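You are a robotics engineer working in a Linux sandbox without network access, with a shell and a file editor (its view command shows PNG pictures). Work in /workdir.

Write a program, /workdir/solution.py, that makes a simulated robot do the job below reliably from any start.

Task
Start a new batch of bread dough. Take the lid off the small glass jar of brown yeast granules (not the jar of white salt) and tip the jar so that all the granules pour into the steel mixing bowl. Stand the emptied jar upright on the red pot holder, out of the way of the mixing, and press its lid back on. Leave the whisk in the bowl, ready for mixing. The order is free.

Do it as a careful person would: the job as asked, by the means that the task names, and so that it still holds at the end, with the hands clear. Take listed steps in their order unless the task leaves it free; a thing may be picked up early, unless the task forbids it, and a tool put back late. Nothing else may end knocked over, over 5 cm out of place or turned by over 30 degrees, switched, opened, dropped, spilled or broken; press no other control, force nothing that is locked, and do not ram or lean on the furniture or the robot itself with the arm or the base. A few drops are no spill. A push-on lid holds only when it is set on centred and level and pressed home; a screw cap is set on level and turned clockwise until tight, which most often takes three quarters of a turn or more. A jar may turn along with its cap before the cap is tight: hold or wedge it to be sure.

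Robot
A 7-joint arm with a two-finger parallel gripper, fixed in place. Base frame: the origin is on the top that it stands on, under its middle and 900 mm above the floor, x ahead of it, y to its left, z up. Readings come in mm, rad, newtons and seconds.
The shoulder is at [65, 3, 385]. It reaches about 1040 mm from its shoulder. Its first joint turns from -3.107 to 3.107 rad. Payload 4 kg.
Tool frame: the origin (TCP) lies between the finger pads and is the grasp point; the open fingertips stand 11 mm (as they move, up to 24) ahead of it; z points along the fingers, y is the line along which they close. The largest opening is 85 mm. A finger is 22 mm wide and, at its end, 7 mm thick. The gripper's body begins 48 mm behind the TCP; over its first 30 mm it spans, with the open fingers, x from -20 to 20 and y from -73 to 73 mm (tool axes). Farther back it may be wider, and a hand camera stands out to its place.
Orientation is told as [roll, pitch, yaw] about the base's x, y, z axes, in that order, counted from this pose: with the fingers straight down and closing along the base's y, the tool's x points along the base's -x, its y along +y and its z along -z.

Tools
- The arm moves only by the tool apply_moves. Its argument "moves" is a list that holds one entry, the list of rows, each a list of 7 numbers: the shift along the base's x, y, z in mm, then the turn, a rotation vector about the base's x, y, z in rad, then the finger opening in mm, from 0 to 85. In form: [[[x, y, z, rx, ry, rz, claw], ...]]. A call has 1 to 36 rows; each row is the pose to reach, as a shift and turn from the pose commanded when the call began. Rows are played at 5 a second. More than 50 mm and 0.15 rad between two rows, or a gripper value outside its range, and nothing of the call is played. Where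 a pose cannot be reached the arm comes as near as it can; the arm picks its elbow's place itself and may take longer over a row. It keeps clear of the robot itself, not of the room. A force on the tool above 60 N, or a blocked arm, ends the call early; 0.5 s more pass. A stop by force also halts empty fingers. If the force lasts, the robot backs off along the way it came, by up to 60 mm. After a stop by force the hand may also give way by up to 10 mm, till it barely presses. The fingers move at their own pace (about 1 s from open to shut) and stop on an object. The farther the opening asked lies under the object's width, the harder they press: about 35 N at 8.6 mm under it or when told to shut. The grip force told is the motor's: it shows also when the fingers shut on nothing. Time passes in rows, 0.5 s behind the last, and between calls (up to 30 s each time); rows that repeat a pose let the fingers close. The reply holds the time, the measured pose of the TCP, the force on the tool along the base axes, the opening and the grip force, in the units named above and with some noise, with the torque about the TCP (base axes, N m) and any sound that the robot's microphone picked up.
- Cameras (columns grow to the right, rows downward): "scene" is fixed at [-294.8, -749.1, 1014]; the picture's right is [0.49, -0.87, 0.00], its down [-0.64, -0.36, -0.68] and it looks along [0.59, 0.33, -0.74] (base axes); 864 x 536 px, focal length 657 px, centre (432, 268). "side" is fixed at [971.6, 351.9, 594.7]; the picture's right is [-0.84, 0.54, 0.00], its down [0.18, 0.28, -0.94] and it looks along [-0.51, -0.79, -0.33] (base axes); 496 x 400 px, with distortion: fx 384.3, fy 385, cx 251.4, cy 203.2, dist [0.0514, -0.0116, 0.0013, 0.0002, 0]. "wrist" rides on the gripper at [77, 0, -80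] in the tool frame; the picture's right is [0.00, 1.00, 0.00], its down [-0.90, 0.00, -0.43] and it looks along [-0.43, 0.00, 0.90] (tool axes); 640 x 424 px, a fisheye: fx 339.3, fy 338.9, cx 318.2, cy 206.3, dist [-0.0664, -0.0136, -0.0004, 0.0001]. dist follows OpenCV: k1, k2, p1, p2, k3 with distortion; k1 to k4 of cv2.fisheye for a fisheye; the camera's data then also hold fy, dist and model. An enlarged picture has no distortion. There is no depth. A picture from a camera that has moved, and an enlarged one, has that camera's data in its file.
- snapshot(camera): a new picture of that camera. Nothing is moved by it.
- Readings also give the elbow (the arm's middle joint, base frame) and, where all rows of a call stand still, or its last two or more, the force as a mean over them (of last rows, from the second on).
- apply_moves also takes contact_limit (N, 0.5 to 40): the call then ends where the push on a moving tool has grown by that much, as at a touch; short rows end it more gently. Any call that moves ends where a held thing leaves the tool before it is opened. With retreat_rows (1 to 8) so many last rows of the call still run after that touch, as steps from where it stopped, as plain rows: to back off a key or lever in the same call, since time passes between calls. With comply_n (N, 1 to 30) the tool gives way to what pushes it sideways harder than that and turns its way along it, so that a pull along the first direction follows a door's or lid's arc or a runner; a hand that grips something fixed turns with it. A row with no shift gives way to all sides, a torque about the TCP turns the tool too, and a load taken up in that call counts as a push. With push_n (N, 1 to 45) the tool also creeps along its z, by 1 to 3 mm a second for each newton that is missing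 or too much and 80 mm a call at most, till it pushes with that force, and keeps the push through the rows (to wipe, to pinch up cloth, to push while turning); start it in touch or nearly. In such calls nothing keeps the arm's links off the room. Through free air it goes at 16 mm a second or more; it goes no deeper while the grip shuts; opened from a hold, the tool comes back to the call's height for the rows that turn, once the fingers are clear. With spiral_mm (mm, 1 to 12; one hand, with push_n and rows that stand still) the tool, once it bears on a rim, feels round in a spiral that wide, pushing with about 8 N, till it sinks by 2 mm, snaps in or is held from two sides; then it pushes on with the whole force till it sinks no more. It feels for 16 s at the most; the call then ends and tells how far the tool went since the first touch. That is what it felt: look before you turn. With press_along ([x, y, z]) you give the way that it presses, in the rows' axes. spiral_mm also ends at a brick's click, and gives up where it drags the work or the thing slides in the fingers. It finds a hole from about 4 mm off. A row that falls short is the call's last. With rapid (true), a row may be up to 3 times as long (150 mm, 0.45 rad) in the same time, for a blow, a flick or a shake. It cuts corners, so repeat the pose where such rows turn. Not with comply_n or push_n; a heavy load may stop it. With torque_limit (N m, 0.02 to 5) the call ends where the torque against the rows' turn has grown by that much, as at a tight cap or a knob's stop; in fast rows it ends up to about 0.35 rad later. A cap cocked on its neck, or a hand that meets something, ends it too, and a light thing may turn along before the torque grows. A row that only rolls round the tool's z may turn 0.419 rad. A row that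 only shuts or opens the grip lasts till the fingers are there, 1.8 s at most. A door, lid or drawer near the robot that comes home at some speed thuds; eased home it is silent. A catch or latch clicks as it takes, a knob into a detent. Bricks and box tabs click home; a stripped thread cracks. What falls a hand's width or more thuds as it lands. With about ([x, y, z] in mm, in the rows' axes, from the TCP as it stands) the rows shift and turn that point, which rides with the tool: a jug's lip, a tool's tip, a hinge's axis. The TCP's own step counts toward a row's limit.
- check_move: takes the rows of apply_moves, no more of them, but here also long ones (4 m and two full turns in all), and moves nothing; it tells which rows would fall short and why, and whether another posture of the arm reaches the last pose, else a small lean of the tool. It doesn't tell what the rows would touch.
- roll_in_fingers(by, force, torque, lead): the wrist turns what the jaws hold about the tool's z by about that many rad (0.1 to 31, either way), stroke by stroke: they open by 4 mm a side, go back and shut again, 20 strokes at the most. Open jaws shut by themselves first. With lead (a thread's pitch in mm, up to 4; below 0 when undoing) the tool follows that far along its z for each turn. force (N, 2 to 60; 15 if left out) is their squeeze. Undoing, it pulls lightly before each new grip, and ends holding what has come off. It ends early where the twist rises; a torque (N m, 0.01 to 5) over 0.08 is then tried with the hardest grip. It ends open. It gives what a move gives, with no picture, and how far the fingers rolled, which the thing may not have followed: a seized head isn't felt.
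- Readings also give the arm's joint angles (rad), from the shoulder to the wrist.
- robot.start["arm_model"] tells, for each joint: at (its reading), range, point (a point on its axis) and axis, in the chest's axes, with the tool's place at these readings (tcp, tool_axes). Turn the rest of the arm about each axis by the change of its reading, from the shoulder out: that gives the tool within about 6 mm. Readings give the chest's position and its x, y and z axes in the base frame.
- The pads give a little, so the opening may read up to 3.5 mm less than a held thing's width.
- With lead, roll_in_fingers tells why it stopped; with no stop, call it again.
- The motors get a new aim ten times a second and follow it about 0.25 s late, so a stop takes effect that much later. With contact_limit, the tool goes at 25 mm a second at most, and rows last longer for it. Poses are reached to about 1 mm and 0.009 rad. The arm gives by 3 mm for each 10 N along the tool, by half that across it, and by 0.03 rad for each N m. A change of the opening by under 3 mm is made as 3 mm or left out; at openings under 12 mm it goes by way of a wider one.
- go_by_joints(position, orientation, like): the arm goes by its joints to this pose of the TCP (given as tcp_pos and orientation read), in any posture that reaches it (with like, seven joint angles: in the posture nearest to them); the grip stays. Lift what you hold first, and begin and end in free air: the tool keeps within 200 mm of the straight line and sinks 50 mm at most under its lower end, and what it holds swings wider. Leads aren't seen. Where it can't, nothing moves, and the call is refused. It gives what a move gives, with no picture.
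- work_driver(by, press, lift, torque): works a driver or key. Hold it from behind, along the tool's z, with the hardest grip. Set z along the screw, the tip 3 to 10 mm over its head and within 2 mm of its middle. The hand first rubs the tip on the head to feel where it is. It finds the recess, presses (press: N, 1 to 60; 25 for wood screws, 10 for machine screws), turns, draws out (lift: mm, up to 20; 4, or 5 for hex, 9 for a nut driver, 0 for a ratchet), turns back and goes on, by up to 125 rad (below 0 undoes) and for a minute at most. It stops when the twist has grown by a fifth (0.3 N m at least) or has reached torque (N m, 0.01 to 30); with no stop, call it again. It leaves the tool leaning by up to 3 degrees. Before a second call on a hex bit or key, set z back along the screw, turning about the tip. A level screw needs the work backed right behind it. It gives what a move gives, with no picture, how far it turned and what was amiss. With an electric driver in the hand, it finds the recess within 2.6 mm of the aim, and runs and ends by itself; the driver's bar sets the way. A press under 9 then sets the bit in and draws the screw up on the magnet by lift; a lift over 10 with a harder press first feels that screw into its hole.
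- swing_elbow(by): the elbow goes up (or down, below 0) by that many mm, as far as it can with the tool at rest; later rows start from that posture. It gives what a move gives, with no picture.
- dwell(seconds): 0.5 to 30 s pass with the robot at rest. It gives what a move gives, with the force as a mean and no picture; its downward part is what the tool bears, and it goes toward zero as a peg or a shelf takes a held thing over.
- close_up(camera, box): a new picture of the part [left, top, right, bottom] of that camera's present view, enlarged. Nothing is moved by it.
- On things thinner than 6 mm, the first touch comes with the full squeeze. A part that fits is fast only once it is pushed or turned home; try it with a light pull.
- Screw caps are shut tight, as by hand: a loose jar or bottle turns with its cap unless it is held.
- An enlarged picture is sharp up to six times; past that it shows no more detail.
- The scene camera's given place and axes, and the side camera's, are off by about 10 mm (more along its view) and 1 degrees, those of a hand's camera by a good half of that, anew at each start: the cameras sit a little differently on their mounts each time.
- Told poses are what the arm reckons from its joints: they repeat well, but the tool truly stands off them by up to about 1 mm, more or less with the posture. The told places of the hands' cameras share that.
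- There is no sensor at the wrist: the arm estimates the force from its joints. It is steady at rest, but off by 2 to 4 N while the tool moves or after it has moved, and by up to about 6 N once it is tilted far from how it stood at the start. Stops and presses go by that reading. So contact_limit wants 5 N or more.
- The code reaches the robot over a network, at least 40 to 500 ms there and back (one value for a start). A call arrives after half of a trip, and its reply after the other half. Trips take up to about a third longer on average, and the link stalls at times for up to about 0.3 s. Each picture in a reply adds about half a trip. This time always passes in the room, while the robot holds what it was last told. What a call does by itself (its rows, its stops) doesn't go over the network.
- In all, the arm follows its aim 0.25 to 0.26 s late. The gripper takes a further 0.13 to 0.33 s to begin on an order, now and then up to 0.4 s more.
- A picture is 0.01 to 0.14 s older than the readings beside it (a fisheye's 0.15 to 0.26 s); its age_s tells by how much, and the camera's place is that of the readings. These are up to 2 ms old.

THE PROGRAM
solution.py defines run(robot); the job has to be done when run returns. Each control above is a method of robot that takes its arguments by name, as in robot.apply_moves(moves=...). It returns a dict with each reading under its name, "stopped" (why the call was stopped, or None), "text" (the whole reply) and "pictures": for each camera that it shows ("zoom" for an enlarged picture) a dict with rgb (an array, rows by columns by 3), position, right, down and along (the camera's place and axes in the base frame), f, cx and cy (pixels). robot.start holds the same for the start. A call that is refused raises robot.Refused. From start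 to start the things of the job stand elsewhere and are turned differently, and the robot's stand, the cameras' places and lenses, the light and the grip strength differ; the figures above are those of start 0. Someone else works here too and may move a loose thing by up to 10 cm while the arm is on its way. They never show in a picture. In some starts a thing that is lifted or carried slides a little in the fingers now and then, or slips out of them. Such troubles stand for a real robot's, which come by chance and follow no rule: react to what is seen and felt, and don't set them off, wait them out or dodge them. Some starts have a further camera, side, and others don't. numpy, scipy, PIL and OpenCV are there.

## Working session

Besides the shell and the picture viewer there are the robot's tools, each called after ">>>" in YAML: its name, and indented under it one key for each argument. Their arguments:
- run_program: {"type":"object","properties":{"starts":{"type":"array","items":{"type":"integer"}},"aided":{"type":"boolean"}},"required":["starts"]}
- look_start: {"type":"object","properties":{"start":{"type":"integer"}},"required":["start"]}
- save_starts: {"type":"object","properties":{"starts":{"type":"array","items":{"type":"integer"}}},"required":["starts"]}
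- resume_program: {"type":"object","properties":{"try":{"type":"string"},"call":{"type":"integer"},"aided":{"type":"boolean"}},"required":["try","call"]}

Start 0 reads:
t: 0.0
tcp_pos: [457.3, -47.9, 408.6]
orientation: [0.0, 0.0, 0.0]
contact_force: [0.0, 0.0, 0.0]
ft_torque: [0.0, 0.0, 0.0]
opening: 85.1
gripper_force: 0.1
joint angles: [2.093, -0.766, 1.426, 1.618, 0.757, 1.637, 2.484]
elbow: [212.1, -244.1, 692.9]
chest position: [0.1, 0.1, 384.8]
chest axes: [[1.0, 0.0, 0.0], [0.0, 1.0, 0.0], [0.0, 0.0, 1.0]]
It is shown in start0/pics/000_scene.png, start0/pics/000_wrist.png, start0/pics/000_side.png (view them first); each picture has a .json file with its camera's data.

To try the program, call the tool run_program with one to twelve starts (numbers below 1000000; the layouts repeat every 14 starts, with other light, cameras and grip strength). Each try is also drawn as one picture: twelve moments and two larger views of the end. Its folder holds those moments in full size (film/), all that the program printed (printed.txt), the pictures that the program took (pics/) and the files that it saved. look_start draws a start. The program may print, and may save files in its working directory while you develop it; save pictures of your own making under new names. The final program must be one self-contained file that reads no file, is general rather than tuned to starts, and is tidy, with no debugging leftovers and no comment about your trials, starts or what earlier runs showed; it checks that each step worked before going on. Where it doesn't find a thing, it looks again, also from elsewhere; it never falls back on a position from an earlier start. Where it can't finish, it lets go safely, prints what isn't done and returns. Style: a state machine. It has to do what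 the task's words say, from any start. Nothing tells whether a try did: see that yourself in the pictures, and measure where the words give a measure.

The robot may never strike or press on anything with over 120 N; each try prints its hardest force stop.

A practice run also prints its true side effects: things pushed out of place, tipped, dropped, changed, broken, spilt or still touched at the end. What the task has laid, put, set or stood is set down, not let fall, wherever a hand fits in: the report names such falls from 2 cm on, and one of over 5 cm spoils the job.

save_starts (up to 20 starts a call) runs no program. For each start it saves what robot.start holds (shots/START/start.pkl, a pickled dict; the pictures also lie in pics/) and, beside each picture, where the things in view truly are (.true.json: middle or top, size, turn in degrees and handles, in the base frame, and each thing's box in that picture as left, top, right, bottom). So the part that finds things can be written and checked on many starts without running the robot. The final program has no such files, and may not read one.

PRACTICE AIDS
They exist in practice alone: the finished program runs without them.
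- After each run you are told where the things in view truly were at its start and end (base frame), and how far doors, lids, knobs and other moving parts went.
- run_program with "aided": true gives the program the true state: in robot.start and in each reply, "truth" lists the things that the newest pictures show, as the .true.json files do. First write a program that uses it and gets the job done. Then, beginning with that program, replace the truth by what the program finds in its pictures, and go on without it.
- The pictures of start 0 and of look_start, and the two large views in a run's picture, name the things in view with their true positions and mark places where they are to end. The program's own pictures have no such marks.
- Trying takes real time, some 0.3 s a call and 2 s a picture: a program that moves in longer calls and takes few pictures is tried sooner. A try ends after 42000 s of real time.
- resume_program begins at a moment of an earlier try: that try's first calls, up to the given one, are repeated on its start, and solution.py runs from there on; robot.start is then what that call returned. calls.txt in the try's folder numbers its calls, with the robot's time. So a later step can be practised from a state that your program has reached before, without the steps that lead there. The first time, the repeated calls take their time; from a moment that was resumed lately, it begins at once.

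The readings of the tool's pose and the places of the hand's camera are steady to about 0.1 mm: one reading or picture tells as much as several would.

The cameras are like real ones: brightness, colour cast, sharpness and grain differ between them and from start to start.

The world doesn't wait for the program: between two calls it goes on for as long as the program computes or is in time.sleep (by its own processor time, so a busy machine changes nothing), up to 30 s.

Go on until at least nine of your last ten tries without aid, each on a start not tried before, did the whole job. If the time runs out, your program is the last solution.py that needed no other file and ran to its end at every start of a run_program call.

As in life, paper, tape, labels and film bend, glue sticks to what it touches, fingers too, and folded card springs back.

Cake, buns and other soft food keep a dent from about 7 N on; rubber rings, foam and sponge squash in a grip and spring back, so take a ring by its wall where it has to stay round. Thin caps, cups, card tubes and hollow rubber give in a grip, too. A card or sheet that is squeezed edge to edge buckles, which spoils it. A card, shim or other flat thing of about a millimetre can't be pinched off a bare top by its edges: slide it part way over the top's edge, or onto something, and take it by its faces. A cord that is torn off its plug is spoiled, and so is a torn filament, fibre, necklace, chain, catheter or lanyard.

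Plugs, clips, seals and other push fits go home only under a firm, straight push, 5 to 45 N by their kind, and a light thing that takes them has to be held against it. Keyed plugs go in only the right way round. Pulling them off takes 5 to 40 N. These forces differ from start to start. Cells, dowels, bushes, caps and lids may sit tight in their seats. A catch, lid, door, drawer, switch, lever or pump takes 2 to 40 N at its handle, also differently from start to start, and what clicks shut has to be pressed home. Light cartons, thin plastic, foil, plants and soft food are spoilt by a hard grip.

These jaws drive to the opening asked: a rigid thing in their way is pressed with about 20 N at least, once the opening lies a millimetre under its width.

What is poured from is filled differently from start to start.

```bash
cd /workdir; ls -laR . | head -50; cat start0/pics/*.json; nproc; free -g; python3 -c "import cv2, scipy, numpy; print(cv2.__version__, scipy.__version__, numpy.__version__)"; python3 --version
```

```text
.:
total 16
drwxr-xr-x  4 agent agent 4096 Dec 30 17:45 .
drwxr-xr-x 22 root  root  4096 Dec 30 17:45 ..
drwxr-xr-x  2 agent agent 4096 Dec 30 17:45 pics
drwxr-xr-x  3 agent agent 4096 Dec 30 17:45 start0

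./pics:
total 8
drwxr-xr-x 2 agent agent 4096 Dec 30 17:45 .
drwxr-xr-x 4 agent agent 4096 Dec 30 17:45 ..

./start0:
total 12
drwxr-xr-x 3 agent agent 4096 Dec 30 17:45 .
drwxr-xr-x 4 agent agent 4096 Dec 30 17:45 ..
drwxr-xr-x 2 agent agent 4096 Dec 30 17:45 pics

./start0/pics:
total 1252
drwxr-xr-x 2 agent agent   4096 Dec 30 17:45 .
drwxr-xr-x 3 agent agent   4096 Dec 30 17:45 ..
-rw-r--r-- 1 agent agent    196 Jan  1  1970 000_scene.json
-rw-r--r-- 1 agent agent 657289 Jan  1  1970 000_scene.png
-rw-r--r-- 1 agent agent    270 Jan  1  1970 000_side.json
-rw-r--r-- 1 agent agent 269020 Jan  1  1970 000_side.png
-rw-r--r-- 1 agent agent    272 Jan  1  1970 000_wrist.json
-rw-r--r-- 1 agent agent 329953 Jan  1  1970 000_wrist.png
{"position": [-294.8, -749.1, 1014.0], "right": [0.4856, -0.8742, 0.0], "down": [-0.643, -0.3572, -0.6774], "along": [0.5922, 0.329, -0.7356], "f": 656.6, "cx": 432.0, "cy": 268.0, "age_s": 0.038}{"position": [971.6, 351.9, 594.7], "right": [-0.84, 0.5427, 0.0], "down": [0.1806, 0.2795, -0.943], "along": [-0.5117, -0.7921, -0.3328], "f": 384.3, "cx": 251.4, "cy": 203.2, "fy": 385.0, "dist": [0.0514, -0.0116, 0.0013, 0.0002, 0], "model": "radial", "age_s": 0.036}{"position": [381.2, -48.4, 488.7], "right": [0.0003, 1.0, -0.0004], "down": [0.9025, -0.0001, 0.4307], "along": [0.4307, -0.0005, -0.9025], "f": 339.3, "cx": 318.2, "cy": 206.3, "fy": 338.9, "dist": [-0.0664, -0.0136, -0.0004, 0.0001], "model": "fisheye", "age_s": 0.229}2
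               total        used        free      shared  buff/cache   available
Mem:               3           0           3           0           0           3
Swap:              0           0           0
4.12.0 1.16.1 2.3.5
Python 3.13.15
```

View /workdir/start0/pics/000_scene.png

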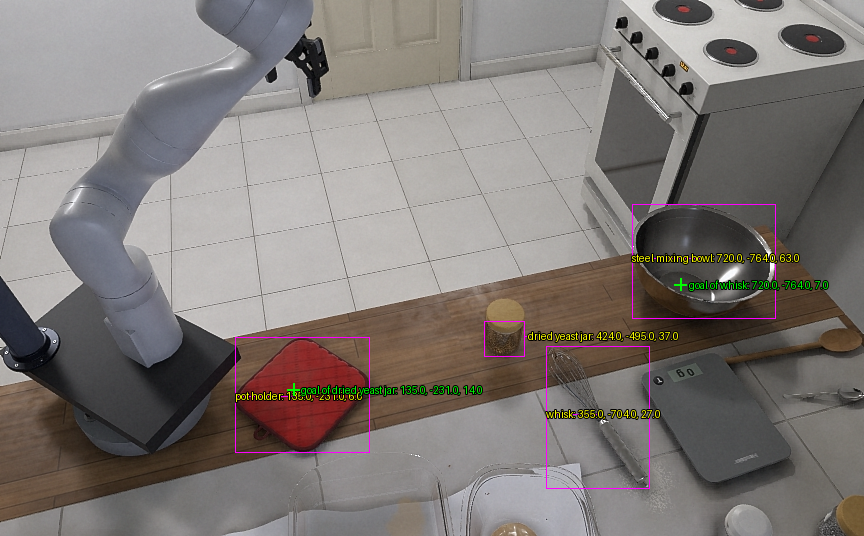

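View /workdir/start0/pics/000_wrist.png

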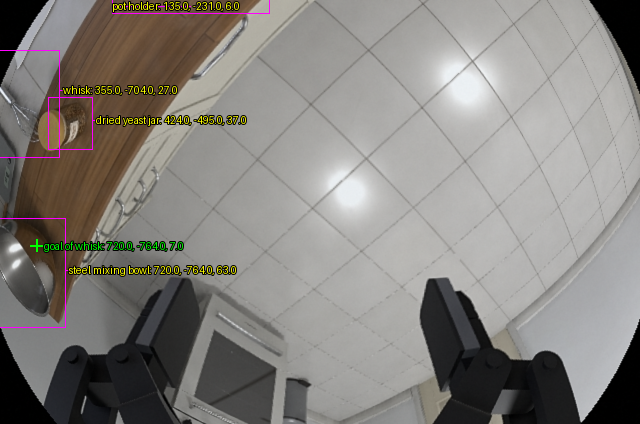

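View /workdir/start0/pics/000_side.png

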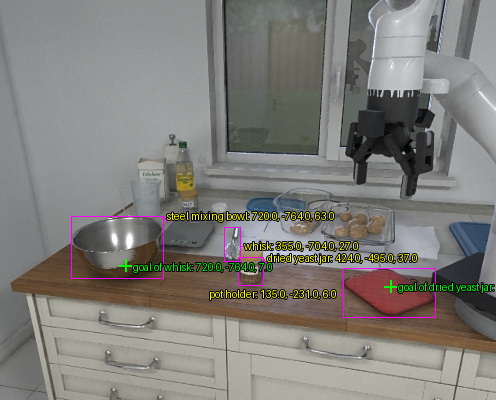

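>>> save_starts:
  starts: [0,1,2,3,4,5,6,7,8,9,10,11,12,13]

```text
shots/0: start.pkl, pics/000_scene.true.json, pics/000_wrist.true.json, pics/000_side.true.json
shots/1: start.pkl, pics/000_scene.true.json, pics/000_wrist.true.json, pics/000_side.true.json
shots/2: start.pkl, pics/000_scene.true.json, pics/000_wrist.true.json, pics/000_side.true.json
shots/3: start.pkl, pics/000_scene.true.json, pics/000_wrist.true.json, pics/000_side.true.json
shots/4: start.pkl, pics/000_scene.true.json, pics/000_wrist.true.json, pics/000_side.true.json
shots/5: start.pkl, pics/000_scene.true.json, pics/000_wrist.true.json, pics/000_side.true.json
shots/6: start.pkl, pics/000_scene.true.json, pics/000_wrist.true.json, pics/000_side.true.json
shots/7: start.pkl, pics/000_scene.true.json, pics/000_wrist.true.json, pics/000_side.true.json
shots/8: start.pkl, pics/000_scene.true.json, pics/000_wrist.true.json, pics/000_side.true.json
shots/9: start.pkl, pics/000_scene.true.json, pics/000_wrist.true.json, pics/000_side.true.json
shots/10: start.pkl, pics/000_scene.true.json, pics/000_wrist.true.json, pics/000_side.true.json
shots/11: start.pkl, pics/000_scene.true.json, pics/000_wrist.true.json, pics/000_side.true.json
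shots/12: start.pkl, pics/000_scene.true.json, pics/000_wrist.true.json, pics/000_side.true.json
shots/13: start.pkl, pics/000_scene.true.json, pics/000_wrist.true.json, pics/000_side.true.json
```

```bash
cd /workdir; ls shots/0 shots/0/pics; cat shots/0/pics/*.true.json; echo; python3 -c "
import pickle
d=pickle.load(open('shots/0/start.pkl','rb'))
for k,v in d.items():
    if k=='pictures':
        for c,p in v.items():
            print(c,{a:(b if a!='rgb' else b.shape) for a,b in p.items()})
    else: print(k,repr(v))
"; pip list 2>/dev/null
```

```text
shots/0:
pics
start.pkl

shots/0/pics:
000_scene.json
000_scene.png
000_scene.true.json
000_side.json
000_side.png
000_side.true.json
000_wrist.json
000_wrist.png
000_wrist.true.json
{"time_s": 0.0, "things": [{"name": "dried yeast jar", "centre": [424.0, -495.0, 37.0], "size": [70.0, 70.0, 74.0], "yaw": 135.0, "tilt": 0, "foot_top_z": [0.0, 74.0], "box": [484, 321, 524, 356]}, {"name": "steel mixing bowl", "centre": [720.0, -764.0, 63.0], "size": [260.0, 256.0, 125.0], "yaw": -137.0, "tilt": 0, "foot_top_z": [0.0, 125.0], "box": [632, 204, 775, 318]}, {"name": "pot holder", "centre": [135.0, -231.0, 6.0], "size": [182.0, 201.0, 12.0], "yaw": 84.0, "tilt": 0, "foot_top_z": [0.0, 12.0], "box": [235, 337, 369, 452]}, {"name": "whisk", "centre": [355.0, -704.0, 27.0], "size": [289.0, 56.0, 53.0], "yaw": 55.0, "tilt": 0, "foot_top_z": [0.0, 53.0], "handles": [[311.0, -771.0, 14.0]], "box": [546, 346, 649, 488]}]}{"time_s": 0.0, "things": [{"name": "dried yeast jar", "centre": [424.0, -495.0, 37.0], "size": [70.0, 70.0, 74.0], "yaw": 135.0, "tilt": 0, "foot_top_z": [0.0, 74.0], "box": [238, 257, 263, 285]}, {"name": "steel mixing bowl", "centre": [720.0, -764.0, 63.0], "size": [260.0, 256.0, 125.0], "yaw": -137.0, "tilt":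 0, "foot_top_z": [0.0, 125.0], "box": [71, 216, 163, 278]}, {"name": "pot holder", "centre": [135.0, -231.0, 6.0], "size": [182.0, 201.0, 12.0], "yaw": 84.0, "tilt": 0, "foot_top_z": [0.0, 12.0], "box": [343, 268, 435, 317]}, {"name": "whisk", "centre": [355.0, -704.0, 27.0], "size": [289.0, 56.0, 53.0], "yaw": 55.0, "tilt": 0, "foot_top_z": [0.0, 53.0], "handles": [[311.0, -771.0, 14.0]], "box": [224, 227, 240, 261]}]}{"time_s": 0.0, "things": [{"name": "dried yeast jar", "centre": [424.0, -495.0, 37.0], "size": [70.0, 70.0, 74.0], "yaw": 135.0, "tilt": 0, "foot_top_z": [0.0, 74.0], "box": [48, 97, 92, 149]}, {"name": "steel mixing bowl", "centre": [720.0, -764.0, 63.0], "size": [260.0, 256.0, 125.0], "yaw": -137.0, "tilt": 0, "foot_top_z": [0.0, 125.0], "box": [-10, 218, 65, 327]}, {"name": "pot holder", "centre": [135.0, -231.0, 6.0], "size": [182.0, 201.0, 12.0], "yaw": 84.0, "tilt": 0, "foot_top_z": [0.0, 12.0], "box": [112, -116, 269, 13]}, {"name": "whisk", "centre": [355.0, -704.0, 27.0], "size": [289.0, 56.0, 53.0], "yaw": 55.0, "tilt": 0, "foot_top_z": [0.0, 53.0], "handles": [[311.0, -771.0, 14.0]], "box": [-15, 50, 59, 157]}]}
stopped None
text 't: 0.0\ntcp_pos: [457.3, -47.9, 408.6]\norientation: [0.0, 0.0, 0.0]\ncontact_force: [0.0, 0.0, 0.0]\nft_torque: [0.0, 0.0, 0.0]\nopening: 85.1\ngripper_force: 0.1\njoint angles: [2.093, -0.766, 1.426, 1.618, 0.757, 1.637, 2.484]\nelbow: [212.1, -244.1, 692.9]\nchest position: [0.1, 0.1, 384.8]\nchest axes: [[1.0, 0.0, 0.0], [0.0, 1.0, 0.0], [0.0, 0.0, 1.0]]'
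t 0.0
tcp_pos [457.3, -47.9, 408.6]
orientation [0.0, 0.0, 0.0]
contact_force [0.0, 0.0, 0.0]
ft_torque [0.0, 0.0, 0.0]
opening 85.1
gripper_force 0.1
joint angles [2.093, -0.766, 1.426, 1.618, 0.757, 1.637, 2.484]
elbow [212.1, -244.1, 692.9]
chest position [0.1, 0.1, 384.8]
chest axes [[1.0, 0.0, 0.0], [0.0, 1.0, 0.0], [0.0, 0.0, 1.0]]
scene {'position': array([-294.8, -749.1, 1014. ]), 'right': array([ 0.4856, -0.8742,  0.    ]), 'down': array([-0.643 , -0.3572, -0.6774]), 'along': array([ 0.5922,  0.329 , -0.7356]), 'f': 656.6, 'cx': 432.0, 'cy': 268.0, 'age_s': 0.038, 'rgb': (536, 864, 3)}
wrist {'position': array([381.2, -48.4, 488.7]), 'right': array([ 3.e-04,  1.e+00, -4.e-04]), 'down': array([ 9.025e-01, -1.000e-04,  4.307e-01]), 'along': array([ 4.307e-01, -5.000e-04, -9.025e-01]), 'f': 339.3, 'cx': 318.2, 'cy': 206.3, 'fy': 338.9, 'dist': array([-0.0664, -0.0136, -0.0004,  0.0001]), 'model': 'fisheye', 'age_s': 0.229, 'rgb': (424, 640, 3)}
side {'position': array([971.6, 351.9, 594.7]), 'right': array([-0.84  ,  0.5427,  0.    ]), 'down': array([ 0.1806,  0.2795, -0.943 ]), 'along': array([-0.5117, -0.7921, -0.3328]), 'f': 384.3, 'cx': 251.4, 'cy': 203.2, 'fy': 385.0, 'dist': array([ 0.0514, -0.0116,  0.0013,  0.0002,  0.    ]), 'model': 'radial', 'age_s': 0.036, 'rgb': (400, 496, 3)}
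arm_model {'at': [2.09178, -0.76585, 1.42541, 1.61722, 0.758, 1.63694, 2.48343], 'range': [[-3.05433, 3.05433], [-2.19911, 2.19911], [-3.05433, 3.05433], [0.03491, 2.53073], [-3.05433, 3.05433], [-2.04204, 2.04204], [-3.05433, 3.05433]], 'point': [[60.0, 0.0, -128.3], [64.7, 2.7, 0.0], [142.8, -120.6, 151.7], [212.3, -243.6, 307.7], [373.7, -112.9, 326.0], [457.2, -48.1, 333.1], [457.2, -47.9, 165.6]], 'axis': [[0.0, 0.0, 1.0], [-0.8673, -0.4977, 0.0], [-0.345, 0.6011, -0.7209], [-0.4806, 0.5465, 0.6858], [-0.7893, -0.6103, -0.0668], [-0.6117, 0.7911, -0.0001], [-0.0007, -0.0003, 1.0]], 'slides': [False, False, False, False, False, False, False], 'tcp': [457.3, -47.9, 23.6], 'tool_axes': [[-1.0, 0.0, -0.0007], [0.0, 1.0, 0.0003], [0.0007, 0.0003, -1.0]]}
```

```bash
cd /workdir; python3 -c "
import pickle,json,glob
import numpy as np, cv2
ims=[]
for s in range(14):
    d=pickle.load(open(f'shots/{s}/start.pkl','rb'))
    print('==',s,d['tcp_pos'],d['orientation'],d['joint angles'],d['chest position'],list(d['pictures']))
    for c in ['scene','side']:
      if c in d['pictures']:
        p=d['pictures'][c]; print('  ',c,p['position'],p['along'],p['f'],p['rgb'].shape)
    T={}
    for f in glob.glob(f'shots/{s}/pics/*.true.json'):
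        for t in json.load(open(f))['things']:
            T.setdefault(t['name'],[t,[]])[1].append(f.split('_')[-1][:-10])
    for n,(t,c) in sorted(T.items()):
        print('    ',n,t['centre'],t['size'],t['yaw'],t['foot_top_z'],t.get('handles'),c)
"
```

```text
== 0 [457.3, -47.9, 408.6] [0.0, 0.0, 0.0] [2.093, -0.766, 1.426, 1.618, 0.757, 1.637, 2.484] [0.1, 0.1, 384.8] ['scene', 'wrist', 'side']
   scene [-294.8 -749.1 1014. ] [ 0.5922  0.329  -0.7356] 656.6 (536, 864, 3)
   side [971.6 351.9 594.7] [-0.5117 -0.7921 -0.3328] 384.3 (400, 496, 3)
     dried yeast jar [424.0, -495.0, 37.0] [70.0, 70.0, 74.0] 135.0 [0.0, 74.0] None ['wrist', 'side', 'scene']
     pot holder [135.0, -231.0, 6.0] [182.0, 201.0, 12.0] 84.0 [0.0, 12.0] None ['wrist', 'side', 'scene']
     steel mixing bowl [720.0, -764.0, 63.0] [260.0, 256.0, 125.0] -137.0 [0.0, 125.0] None ['wrist', 'side', 'scene']
     whisk [355.0, -704.0, 27.0] [289.0, 56.0, 53.0] 55.0 [0.0, 53.0] [[311.0, -771.0, 14.0]] ['wrist', 'side', 'scene']
== 1 [353.8, 293.9, 503.0] [0.002, 0.0, 0.002] [0.824, 0.241, 0.059, 1.267, -0.016, 1.632, 2.375] [-0.0, -0.1, 384.7] ['scene', 'wrist', 'side']
   scene [878.8 819.3 760.1] [-0.2418 -0.7867 -0.568 ] 699.2 (536, 864, 3)
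   side [226.2 843.8 648.6] [ 0.3394 -0.846  -0.4112] 371.0 (400, 496, 3)
     dried yeast jar [700.0, 0.0, 37.0] [70.0, 70.0, 74.0] 180.0 [0.0, 74.0] None ['wrist', 'side', 'scene']
     pot holder [342.0, 34.0, 6.0] [182.0, 201.0, 12.0] 110.0 [0.0, 12.0] None ['wrist', 'side', 'scene']
     steel mixing bowl [971.0, 57.0, 63.0] [260.0, 256.0, 125.0] -179.0 [0.0, 125.0] None ['wrist', 'side', 'scene']
     whisk [745.0, -230.0, 27.0] [289.0, 56.0, 53.0] 180.0 [0.0, 53.0] [[825.0, -228.0, 14.0]] ['wrist', 'side', 'scene']
== 2 [403.7, -132.3, 426.7] [-0.004, 0.002, 0.0] [0.468, 0.199, 1.025, 1.658, -0.169, 1.381, -2.56] [0.1, 0.1, 384.6] ['scene', 'wrist', 'side']
   scene [ 115.5 -659.7  945.6] [ 0.4274  0.6111 -0.6662] 596.1 (536, 864, 3)
   side [110.2 821.8 619.1] [ 0.5013 -0.775  -0.3848] 448.8 (400, 496, 3)
     dried yeast jar [700.0, 0.0, 37.0] [70.0, 70.0, 74.0] 180.0 [0.0, 74.0] None ['wrist', 'side', 'scene']
     pot holder [293.0, -5.0, 6.0] [182.0, 201.0, 12.0] -93.0 [0.0, 12.0] None ['wrist', 'side', 'scene']
     steel mixing bowl [992.0, 42.0, 63.0] [260.0, 256.0, 125.0] -101.0 [0.0, 125.0] None ['wrist', 'side', 'scene']
     whisk [745.0, -230.0, 27.0] [289.0, 56.0, 53.0] 180.0 [0.0, 53.0] [[825.0, -228.0, 14.0]] ['wrist', 'side', 'scene']
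== 3 [361.9, 100.6, 474.7] [-0.002, 0.001, 0.004] [-0.925, 0.276, -1.566, 1.599, 0.276, 1.545, 2.496] [-0.1, 0.1, 384.6] ['scene', 'wrist', 'side']
   scene [ 836.8 -761.1  801.7] [-0.2183  0.7727 -0.5961] 681.6 (536, 864, 3)
   side [-100.3 1013.7  440.9] [ 0.5336 -0.8275 -0.1749] 532.1 (400, 496, 3)
     dried yeast jar [650.0, 0.0, 37.0] [70.0, 70.0, 74.0] 180.0 [0.0, 74.0] None ['wrist', 'side', 'scene']
     pot holder [392.0, 30.0, 6.0] [182.0, 201.0, 12.0] -157.0 [0.0, 12.0] None ['wrist', 'side', 'scene']
     steel mixing bowl [900.0, -10.0, 63.0] [260.0, 256.0, 125.0] 180.0 [0.0, 125.0] None ['wrist', 'side', 'scene']
     whisk [695.0, -230.0, 27.0] [289.0, 56.0, 53.0] 180.0 [0.0, 53.0] [[775.0, -228.0, 14.0]] ['wrist', 'side', 'scene']
== 4 [434.9, -149.4, 497.7] [0.0, 0.0, 0.0] [0.162, 0.241, 0.737, 1.34, -0.161, 1.621, -2.59] [0.1, -0.0, 384.9] ['scene', 'wrist', 'side']
   scene [932.7 474.  974.6] [-0.3054 -0.52   -0.7977] 545.8 (536, 864, 3)
   side [516.3 835.8 543.3] [ 0.1122 -0.9338 -0.3399] 366.3 (400, 496, 3)
     dried yeast jar [700.0, 0.0, 37.0] [70.0, 70.0, 74.0] 180.0 [0.0, 74.0] None ['wrist', 'side', 'scene']
     pot holder [423.0, 21.0, 6.0] [182.0, 201.0, 12.0] -147.0 [0.0, 12.0] None ['wrist', 'side', 'scene']
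     steel mixing bowl [950.0, -10.0, 63.0] [260.0, 256.0, 125.0] 180.0 [0.0, 125.0] None ['wrist', 'side', 'scene']
     whisk [745.0, -230.0, 27.0] [289.0, 56.0, 53.0] 180.0 [0.0, 53.0] [[825.0, -228.0, 14.0]] ['wrist', 'side', 'scene']
== 5 [457.2, -45.7, 429.3] [0.0, 0.0, 0.0] [2.094, -0.726, 1.431, 1.562, 0.721, 1.67, 2.519] [-0.2, -0.1, 384.7] ['scene', 'wrist', 'side']
   scene [758.6 834.3 738.7] [-0.133  -0.8442 -0.5193] 655.9 (536, 864, 3)
   side [164.6 858.8 446.7] [ 0.3945 -0.8912 -0.224 ] 355.0 (400, 496, 3)
     dried yeast jar [750.0, 0.0, 37.0] [70.0, 70.0, 74.0] 180.0 [0.0, 74.0] None ['wrist', 'side', 'scene']
     pot holder [325.0, 9.0, 6.0] [182.0, 201.0, 12.0] -132.0 [0.0, 12.0] None ['wrist', 'side', 'scene']
     steel mixing bowl [952.0, 34.0, 63.0] [260.0, 256.0, 125.0] 171.0 [0.0, 125.0] None ['wrist', 'side', 'scene']
     whisk [795.0, -229.0, 27.0] [289.0, 56.0, 53.0] 180.0 [0.0, 53.0] [[875.0, -227.0, 14.0]] ['wrist', 'side', 'scene']
== 6 [398.6, -348.2, 422.1] [-0.002, -0.002, -0.002] [-0.588, 0.429, 0.347, 1.274, -0.143, 1.461, -2.222] [0.1, 0.2, 384.9] ['scene', 'wrist', 'side']
   scene [798.1 712.1 810.6] [-0.0449 -0.8053 -0.5912] 691.7 (536, 864, 3)
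   side [284.2 758.8 423.9] [ 0.4617 -0.8624 -0.2075] 377.5 (400, 496, 3)Traceback (most recent call last):
  File "<string>", line 16, in <module>
    print('    ',n,t['centre'],t['size'],t['yaw'],t['foot_top_z'],t.get('handles'),c)
                               ~^^^^^^^^
KeyError: 'size'
```

```bash
cd /workdir; python3 -c "
import pickle,json,glob
import numpy as np, cv2
ims=[]
for s in range(6,14):
    d=pickle.load(open(f'shots/{s}/start.pkl','rb'))
    print('==',s,d['tcp_pos'],d['orientation'],d['joint angles'],d['chest position'],list(d['pictures']))
    for c in ['scene','side']:
      if c in d['pictures']:
        p=d['pictures'][c]; print('  ',c,p['position'],p['along'],p['f'],p['rgb'].shape)
    T={}
    for f in glob.glob(f'shots/{s}/pics/*.true.json'):
        for t in json.load(open(f))['things']:
            T.setdefault(t['name'],[t,[]])[1].append(f.split('_')[-1][:-10])
    for n,(t,c) in sorted(T.items()):
        print('    ',t,c)
for k in range(0,14,4):
    ims=[cv2.imread(f'shots/{s}/pics/000_scene.png') for s in range(k,min(k+4,14))]
    while len(ims)<4: ims.append(ims[0]*0)
    cv2.imwrite(f'/tmp/sc{k}.png',np.vstack([np.hstack(ims[:2]),np.hstack(ims[2:])]))
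"
```

```text
== 6 [398.6, -348.2, 422.1] [-0.002, -0.002, -0.002] [-0.588, 0.429, 0.347, 1.274, -0.143, 1.461, -2.222] [0.1, 0.2, 384.9] ['scene', 'wrist', 'side']
   scene [798.1 712.1 810.6] [-0.0449 -0.8053 -0.5912] 691.7 (536, 864, 3)
   side [284.2 758.8 423.9] [ 0.4617 -0.8624 -0.2075] 377.5 (400, 496, 3)
     {'name': 'dough ball', 'centre': [431.0, -347.0, 28.0], 'corners': [[446.0, -372.0, 23.0], [458.0, -333.0, 23.0], [408.0, -326.0, 18.0], [408.0, -372.0, 16.0]], 'top_z': 51.0, 'box': [296, 113, 338, 158]} ['wrist', 'wrist', 'wrist', 'wrist', 'wrist', 'wrist', 'wrist', 'side', 'side', 'side', 'side', 'side', 'side', 'side', 'scene', 'scene', 'scene', 'scene', 'scene', 'scene', 'scene']
     {'name': 'dried yeast jar', 'centre': [750.0, 0.0, 37.0], 'size': [70.0, 70.0, 74.0], 'yaw': 180.0, 'tilt': 0, 'foot_top_z': [0.0, 74.0], 'box': [467, 275, 505, 303]} ['wrist', 'side', 'scene']
     {'name': 'glass baking dish', 'centre': [425.0, -381.0, 32.0], 'size': [394.0, 238.0, 55.0], 'yaw': 83.0, 'tilt': 0, 'foot_top_z': [4.0, 60.0], 'box': [156, 47, 438, 224]} ['wrist', 'side', 'scene']
     {'name': 'plastic dough tub', 'centre': [633.0, -418.0, 63.0], 'size': [259.0, 189.0, 115.0], 'yaw': 72.0, 'tilt': 0, 'foot_top_z': [4.0, 121.0], 'box': [185, 211, 362, 336]} ['wrist', 'side', 'scene']
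     {'name': 'pot holder', 'centre': [530.0, -35.0, 6.0], 'size': [182.0, 201.0, 12.0], 'yaw': 74.0, 'tilt': 0, 'foot_top_z': [0.0, 12.0], 'box': [429, 135, 536, 254]} ['wrist', 'side', 'scene']
     {'name': 'steel mixing bowl', 'centre': [1043.0, 25.0, 63.0], 'size': [260.0, 256.0, 125.0], 'yaw': -173.0, 'tilt': 0, 'foot_top_z': [0.0, 125.0], 'box': [413, 360, 467, 430]} ['wrist', 'side', 'scene']
     {'name': 'terry towel', 'centre': [462.0, -382.0, 3.0], 'corners': [[744.0, -541.0, 3.0], [788.0, -271.0, 7.0], [190.0, -235.0, 5.0], [147.0, -504.0, 6.0]], 'top_z': 8.0, 'own_corners': [[788.0, -271.0, 7.0], [190.0, -235.0, 5.0], [147.0, -504.0, 6.0], [744.0, -541.0, 3.0]], 'lies_open': 1.0, 'box': [191, -39, 406, 311]} ['wrist', 'side', 'scene']
     {'name': 'whisk', 'centre': [795.0, -230.0, 27.0], 'size': [289.0, 56.0, 53.0], 'yaw': 180.0, 'tilt': 0, 'foot_top_z': [0.0, 53.0], 'handles': [[875.0, -228.0, 14.0]], 'box': [364, 263, 397, 358]} ['wrist', 'side', 'scene']
== 7 [460.1, 4.5, 420.8] [0.0, -0.002, 0.0] [2.211, -0.709, 1.466, 1.587, 0.705, 1.625, 2.41] [-0.1, 0.1, 384.7] ['scene', 'wrist', 'side']
   scene [ 182.2 -694.9  805.9] [ 0.3987  0.7249 -0.5617] 638.2 (536, 864, 3)
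   side [103.6 736.7 440.6] [ 0.561  -0.7929 -0.2381] 394.5 (400, 496, 3)
     {'name': 'dried yeast jar', 'centre': [750.0, 0.0, 37.0], 'size': [70.0, 70.0, 74.0], 'yaw': 180.0, 'tilt': 0, 'foot_top_z': [0.0, 74.0], 'box': [296, 254, 338, 289]} ['wrist', 'side', 'scene']
     {'name': 'lid', 'centre': [750.0, 0.0, 77.0], 'size': [70.0, 70.0, 25.0], 'yaw': 180.0, 'tilt': 0, 'foot_top_z': [64.0, 90.0], 'box': [296, 278, 339, 315]} ['wrist', 'side', 'scene']
     {'name': 'pot holder', 'centre': [449.0, 15.0, 6.0], 'size': [182.0, 201.0, 12.0], 'yaw': 78.0, 'tilt': 0, 'foot_top_z': [0.0, 12.0], 'box': [251, 37, 398, 175]} ['wrist', 'side', 'scene']
     {'name': 'steel mixing bowl', 'centre': [1053.0, 31.0, 63.0], 'size': [260.0, 256.0, 125.0], 'yaw': -83.0, 'tilt': 0, 'foot_top_z': [0.0, 125.0], 'box': [271, 350, 398, 422]} ['wrist', 'side', 'scene']
     {'name': 'whisk', 'centre': [795.0, -229.0, 27.0], 'size': [289.0, 56.0, 53.0], 'yaw': 180.0, 'tilt': 0, 'foot_top_z': [0.0, 53.0], 'handles': [[875.0, -227.0, 14.0]], 'box': [173, 231, 221, 339]} ['wrist', 'side', 'scene']
== 8 [381.8, -221.6, 471.0] [0.002, 0.001, -0.002] [-0.309, 0.183, 0.372, 1.454, -0.066, 1.518, -2.463] [-0.0, -0.1, 384.7] ['scene', 'wrist', 'side']
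   scene [894.7 421.6 944.8] [-0.3523 -0.4847 -0.8006] 505.4 (536, 864, 3)
   side [253.7 763.8 394.7] [ 0.3557 -0.9139 -0.1958] 403.9 (400, 496, 3)
     {'name': 'dried yeast jar', 'centre': [600.0, 0.0, 37.0], 'size': [70.0, 70.0, 74.0], 'yaw': 180.0, 'tilt': 0, 'foot_top_z': [0.0, 74.0], 'box': [421, 209, 464, 255]} ['wrist', 'side', 'scene']
     {'name': 'pot holder', 'centre': [436.0, 54.0, 6.0], 'size': [182.0, 201.0, 12.0], 'yaw': -175.0, 'tilt': 0, 'foot_top_z': [0.0, 12.0], 'box': [420, 80, 532, 198]} ['wrist', 'side', 'scene']
     {'name': 'steel mixing bowl', 'centre': [850.0, -10.0, 63.0], 'size': [260.0, 256.0, 125.0], 'yaw': 180.0, 'tilt': 0, 'foot_top_z': [0.0, 125.0], 'box': [359, 296, 471, 397]} ['wrist', 'side', 'scene']
     {'name': 'whisk', 'centre': [645.0, -230.0, 27.0], 'size': [289.0, 56.0, 53.0], 'yaw': 180.0, 'tilt': 0, 'foot_top_z': [0.0, 53.0], 'handles': [[725.0, -228.0, 14.0]], 'box': [300, 181, 332, 308]} ['wrist', 'side', 'scene']
== 9 [66.0, 370.9, 459.6] [0.0, 0.0, 0.0] [1.525, 0.14, -0.031, 1.534, 0.005, 1.468, 1.585] [0.2, 0.0, 385.0] ['scene', 'wrist', 'side']
   scene [1217.7  240.9  838.2] [-0.7644  0.2407 -0.5981] 653.4 (536, 864, 3)
   side [-147.1 1179.4  471.6] [ 0.6145 -0.7569 -0.2226] 358.9 (400, 496, 3)
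     {'name': 'dried yeast jar', 'centre': [424.0, 424.0, 37.0], 'size': [70.0, 70.0, 74.0], 'yaw': -135.0, 'tilt': 0, 'foot_top_z': [0.0, 74.0], 'box': [327, 274, 364, 308]} ['wrist', 'side', 'scene']
     {'name': 'pot holder', 'centre': [229.0, 229.0, 6.0], 'size': [182.0, 201.0, 12.0], 'yaw': 63.0, 'tilt': 0, 'foot_top_z': [0.0, 12.0], 'box': [181, 142, 300, 260]} ['wrist', 'side', 'scene']
     {'name': 'steel mixing bowl', 'centre': [641.0, 700.0, 63.0], 'size': [260.0, 256.0, 125.0], 'yaw': 48.0, 'tilt': 0, 'foot_top_z': [0.0, 125.0], 'box': [401, 332, 470, 413]} ['wrist', 'side', 'scene']
     {'name': 'whisk', 'centre': [618.0, 294.0, 27.0], 'size': [289.0, 56.0, 53.0], 'yaw': -135.0, 'tilt': 0, 'foot_top_z': [0.0, 53.0], 'handles': [[673.0, 352.0, 14.0]], 'box': [235, 321, 328, 375]} ['wrist', 'side', 'scene']
== 10 [363.7, -95.5, 505.2] [0.0, 0.0, -0.002] [-0.262, 0.009, 0.047, 1.532, 0.0, 1.6, -2.834] [-0.1, 0.1, 384.8] ['scene', 'wrist', 'side']
   scene [526.4 557.1 890.1] [ 0.1864 -0.6938 -0.6956] 719.0 (536, 864, 3)
   side [1408.4  387.   620.7] [-0.7222 -0.4957 -0.4823] 369.8 (400, 496, 3)
     {'name': 'dried yeast jar', 'centre': [700.0, -50.0, 37.0], 'size': [70.0, 70.0, 74.0], 'yaw': 180.0, 'tilt': 0, 'foot_top_z': [0.0, 74.0], 'box': [320, 248, 357, 279]} ['wrist', 'side', 'scene']
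     {'name': 'pot holder', 'centre': [527.0, -68.0, 6.0], 'size': [182.0, 201.0, 12.0], 'yaw': 17.0, 'tilt': 0, 'foot_top_z': [0.0, 12.0], 'box': [264, 131, 382, 239]} ['wrist', 'side', 'scene']
     {'name': 'steel mixing bowl', 'centre': [1001.0, -29.0, 63.0], 'size': [260.0, 256.0, 125.0], 'yaw': 92.0, 'tilt': 0, 'foot_top_z': [0.0, 125.0], 'box': [288, 333, 399, 408]} ['wrist', 'side', 'scene']
     {'name': 'whisk', 'centre': [745.0, -279.0, 27.0], 'size': [289.0, 56.0, 53.0], 'yaw': 180.0, 'tilt': 0, 'foot_top_z': [0.0, 53.0], 'handles': [[825.0, -277.0, 14.0]], 'box': [212, 227, 246, 323]} ['wrist', 'side', 'scene']
== 11 [451.9, 228.9, 473.0] [0.0, 0.001, 0.0] [0.274, 0.368, -0.398, 1.218, 0.14, 1.583, 2.496] [-0.1, 0.0, 384.7] ['scene', 'wrist', 'side']
   scene [ 181.1 -421.6  986.2] [ 0.3625  0.491  -0.7922] 580.4 (536, 864, 3)
   side [945.5 808.4 462.9] [-0.3445 -0.9106 -0.2283] 416.5 (400, 496, 3)
     {'name': 'dried yeast jar', 'centre': [650.0, 0.0, 37.0], 'size': [70.0, 70.0, 74.0], 'yaw': 180.0, 'tilt': 0, 'foot_top_z': [0.0, 74.0], 'box': [173, 193, 216, 235]} ['wrist', 'side', 'scene']
     {'name': 'pot holder', 'centre': [381.0, 21.0, 6.0], 'size': [182.0, 201.0, 12.0], 'yaw': 157.0, 'tilt': 0, 'foot_top_z': [0.0, 12.0], 'box': [133, -3, 269, 139]} ['wrist', 'side', 'scene']
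     {'name': 'steel mixing bowl', 'centre': [900.0, -10.0, 63.0], 'size': [260.0, 256.0, 125.0], 'yaw': 180.0, 'tilt': 0, 'foot_top_z': [0.0, 125.0], 'box': [184, 285, 268, 385]} ['wrist', 'side', 'scene']
     {'name': 'whisk', 'centre': [695.0, -230.0, 27.0], 'size': [289.0, 56.0, 53.0], 'yaw': 180.0, 'tilt': 0, 'foot_top_z': [0.0, 53.0], 'handles': [[775.0, -228.0, 14.0]], 'box': [85, 170, 132, 283]} ['wrist', 'side', 'scene']
== 12 [452.7, -85.3, 429.1] [0.0, -0.002, -0.002] [0.606, 0.337, 1.147, 1.56, -0.309, 1.442, -2.583] [-0.0, -0.0, 384.7] ['scene', 'wrist', 'side']
   scene [798.1 891.4 988.6] [-0.1404 -0.7629 -0.6311] 736.3 (536, 864, 3)
   side [581.2 755.9 424.4] [ 0.0509 -0.971  -0.2335] 324.4 (400, 496, 3)
     {'name': 'dried yeast jar', 'centre': [700.0, -50.0, 37.0], 'size': [70.0, 70.0, 74.0], 'yaw': 180.0, 'tilt': 0, 'foot_top_z': [0.0, 74.0], 'box': [320, 235, 363, 270]} ['wrist', 'side', 'scene']
     {'name': 'lid', 'centre': [700.0, -50.0, 77.0], 'size': [70.0, 70.0, 25.0], 'yaw': 180.0, 'tilt': 0, 'foot_top_z': [64.0, 90.0], 'box': [320, 255, 366, 297]} ['wrist', 'side', 'scene']
     {'name': 'pot holder', 'centre': [432.0, 3.0, 6.0], 'size': [182.0, 201.0, 12.0], 'yaw': -17.0, 'tilt': 0, 'foot_top_z': [0.0, 12.0], 'box': [297, 22, 448, 167]} ['wrist', 'side', 'scene']
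     {'name': 'steel mixing bowl', 'centre': [950.0, -60.0, 63.0], 'size': [260.0, 256.0, 125.0], 'yaw': 180.0, 'tilt': 0, 'foot_top_z': [0.0, 125.0], 'box': [263, 324, 404, 414]} ['wrist', 'side', 'scene']
     {'name': 'whisk', 'centre': [785.0, -391.0, 27.0], 'size': [289.0, 56.0, 53.0], 'yaw': -102.0, 'tilt': 0, 'foot_top_z': [0.0, 53.0], 'handles': [[800.0, -313.0, 14.0]], 'box': [111, 269, 237, 303]} ['wrist', 'side', 'scene']
== 13 [455.2, 64.9, 459.6] [-0.002, -0.002, 0.0] [-0.604, 0.403, -1.154, 1.424, 0.37, 1.546, 2.615] [-0.1, 0.0, 384.6] ['scene', 'wrist', 'side']
   scene [-181.5  488.4 1011.4] [ 0.6421 -0.0863 -0.7618] 634.5 (536, 864, 3)
   side [-221.5  938.3  541.9] [ 0.7911 -0.5286 -0.3078] 396.1 (400, 496, 3)
     {'name': 'dried yeast jar', 'centre': [424.0, 354.0, 37.0], 'size': [70.0, 70.0, 74.0], 'yaw': -135.0, 'tilt': 0, 'foot_top_z': [0.0, 74.0], 'box': [461, 74, 504, 123]} ['wrist', 'side', 'scene']
     {'name': 'plastic dough tub', 'centre': [637.0, -25.0, 63.0], 'size': [259.0, 189.0, 115.0], 'yaw': 118.0, 'tilt': 0, 'foot_top_z': [4.0, 121.0], 'box': [175, 161, 347, 300]} ['wrist', 'side', 'scene']
     {'name': 'pot holder', 'centre': [271.0, 132.0, 6.0], 'size': [182.0, 201.0, 12.0], 'yaw': 127.0, 'tilt': 0, 'foot_top_z': [0.0, 12.0], 'box': [286, -60, 446, 77]} ['wrist', 'side', 'scene']
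     {'name': 'steel mixing bowl', 'centre': [686.0, 678.0, 63.0], 'size': [260.0, 256.0, 125.0], 'yaw': -44.0, 'tilt': 0, 'foot_top_z': [0.0, 125.0], 'box': [543, 191, 625, 304]} ['wrist', 'side', 'scene']
     {'name': 'whisk', 'centre': [750.0, 144.0, 27.0], 'size': [289.0, 56.0, 53.0], 'yaw': 136.0, 'tilt': 0, 'foot_top_z': [0.0, 53.0], 'handles': [[809.0, 90.0, 14.0]], 'box': [308, 214, 419, 302]} ['wrist', 'side', 'scene']
```

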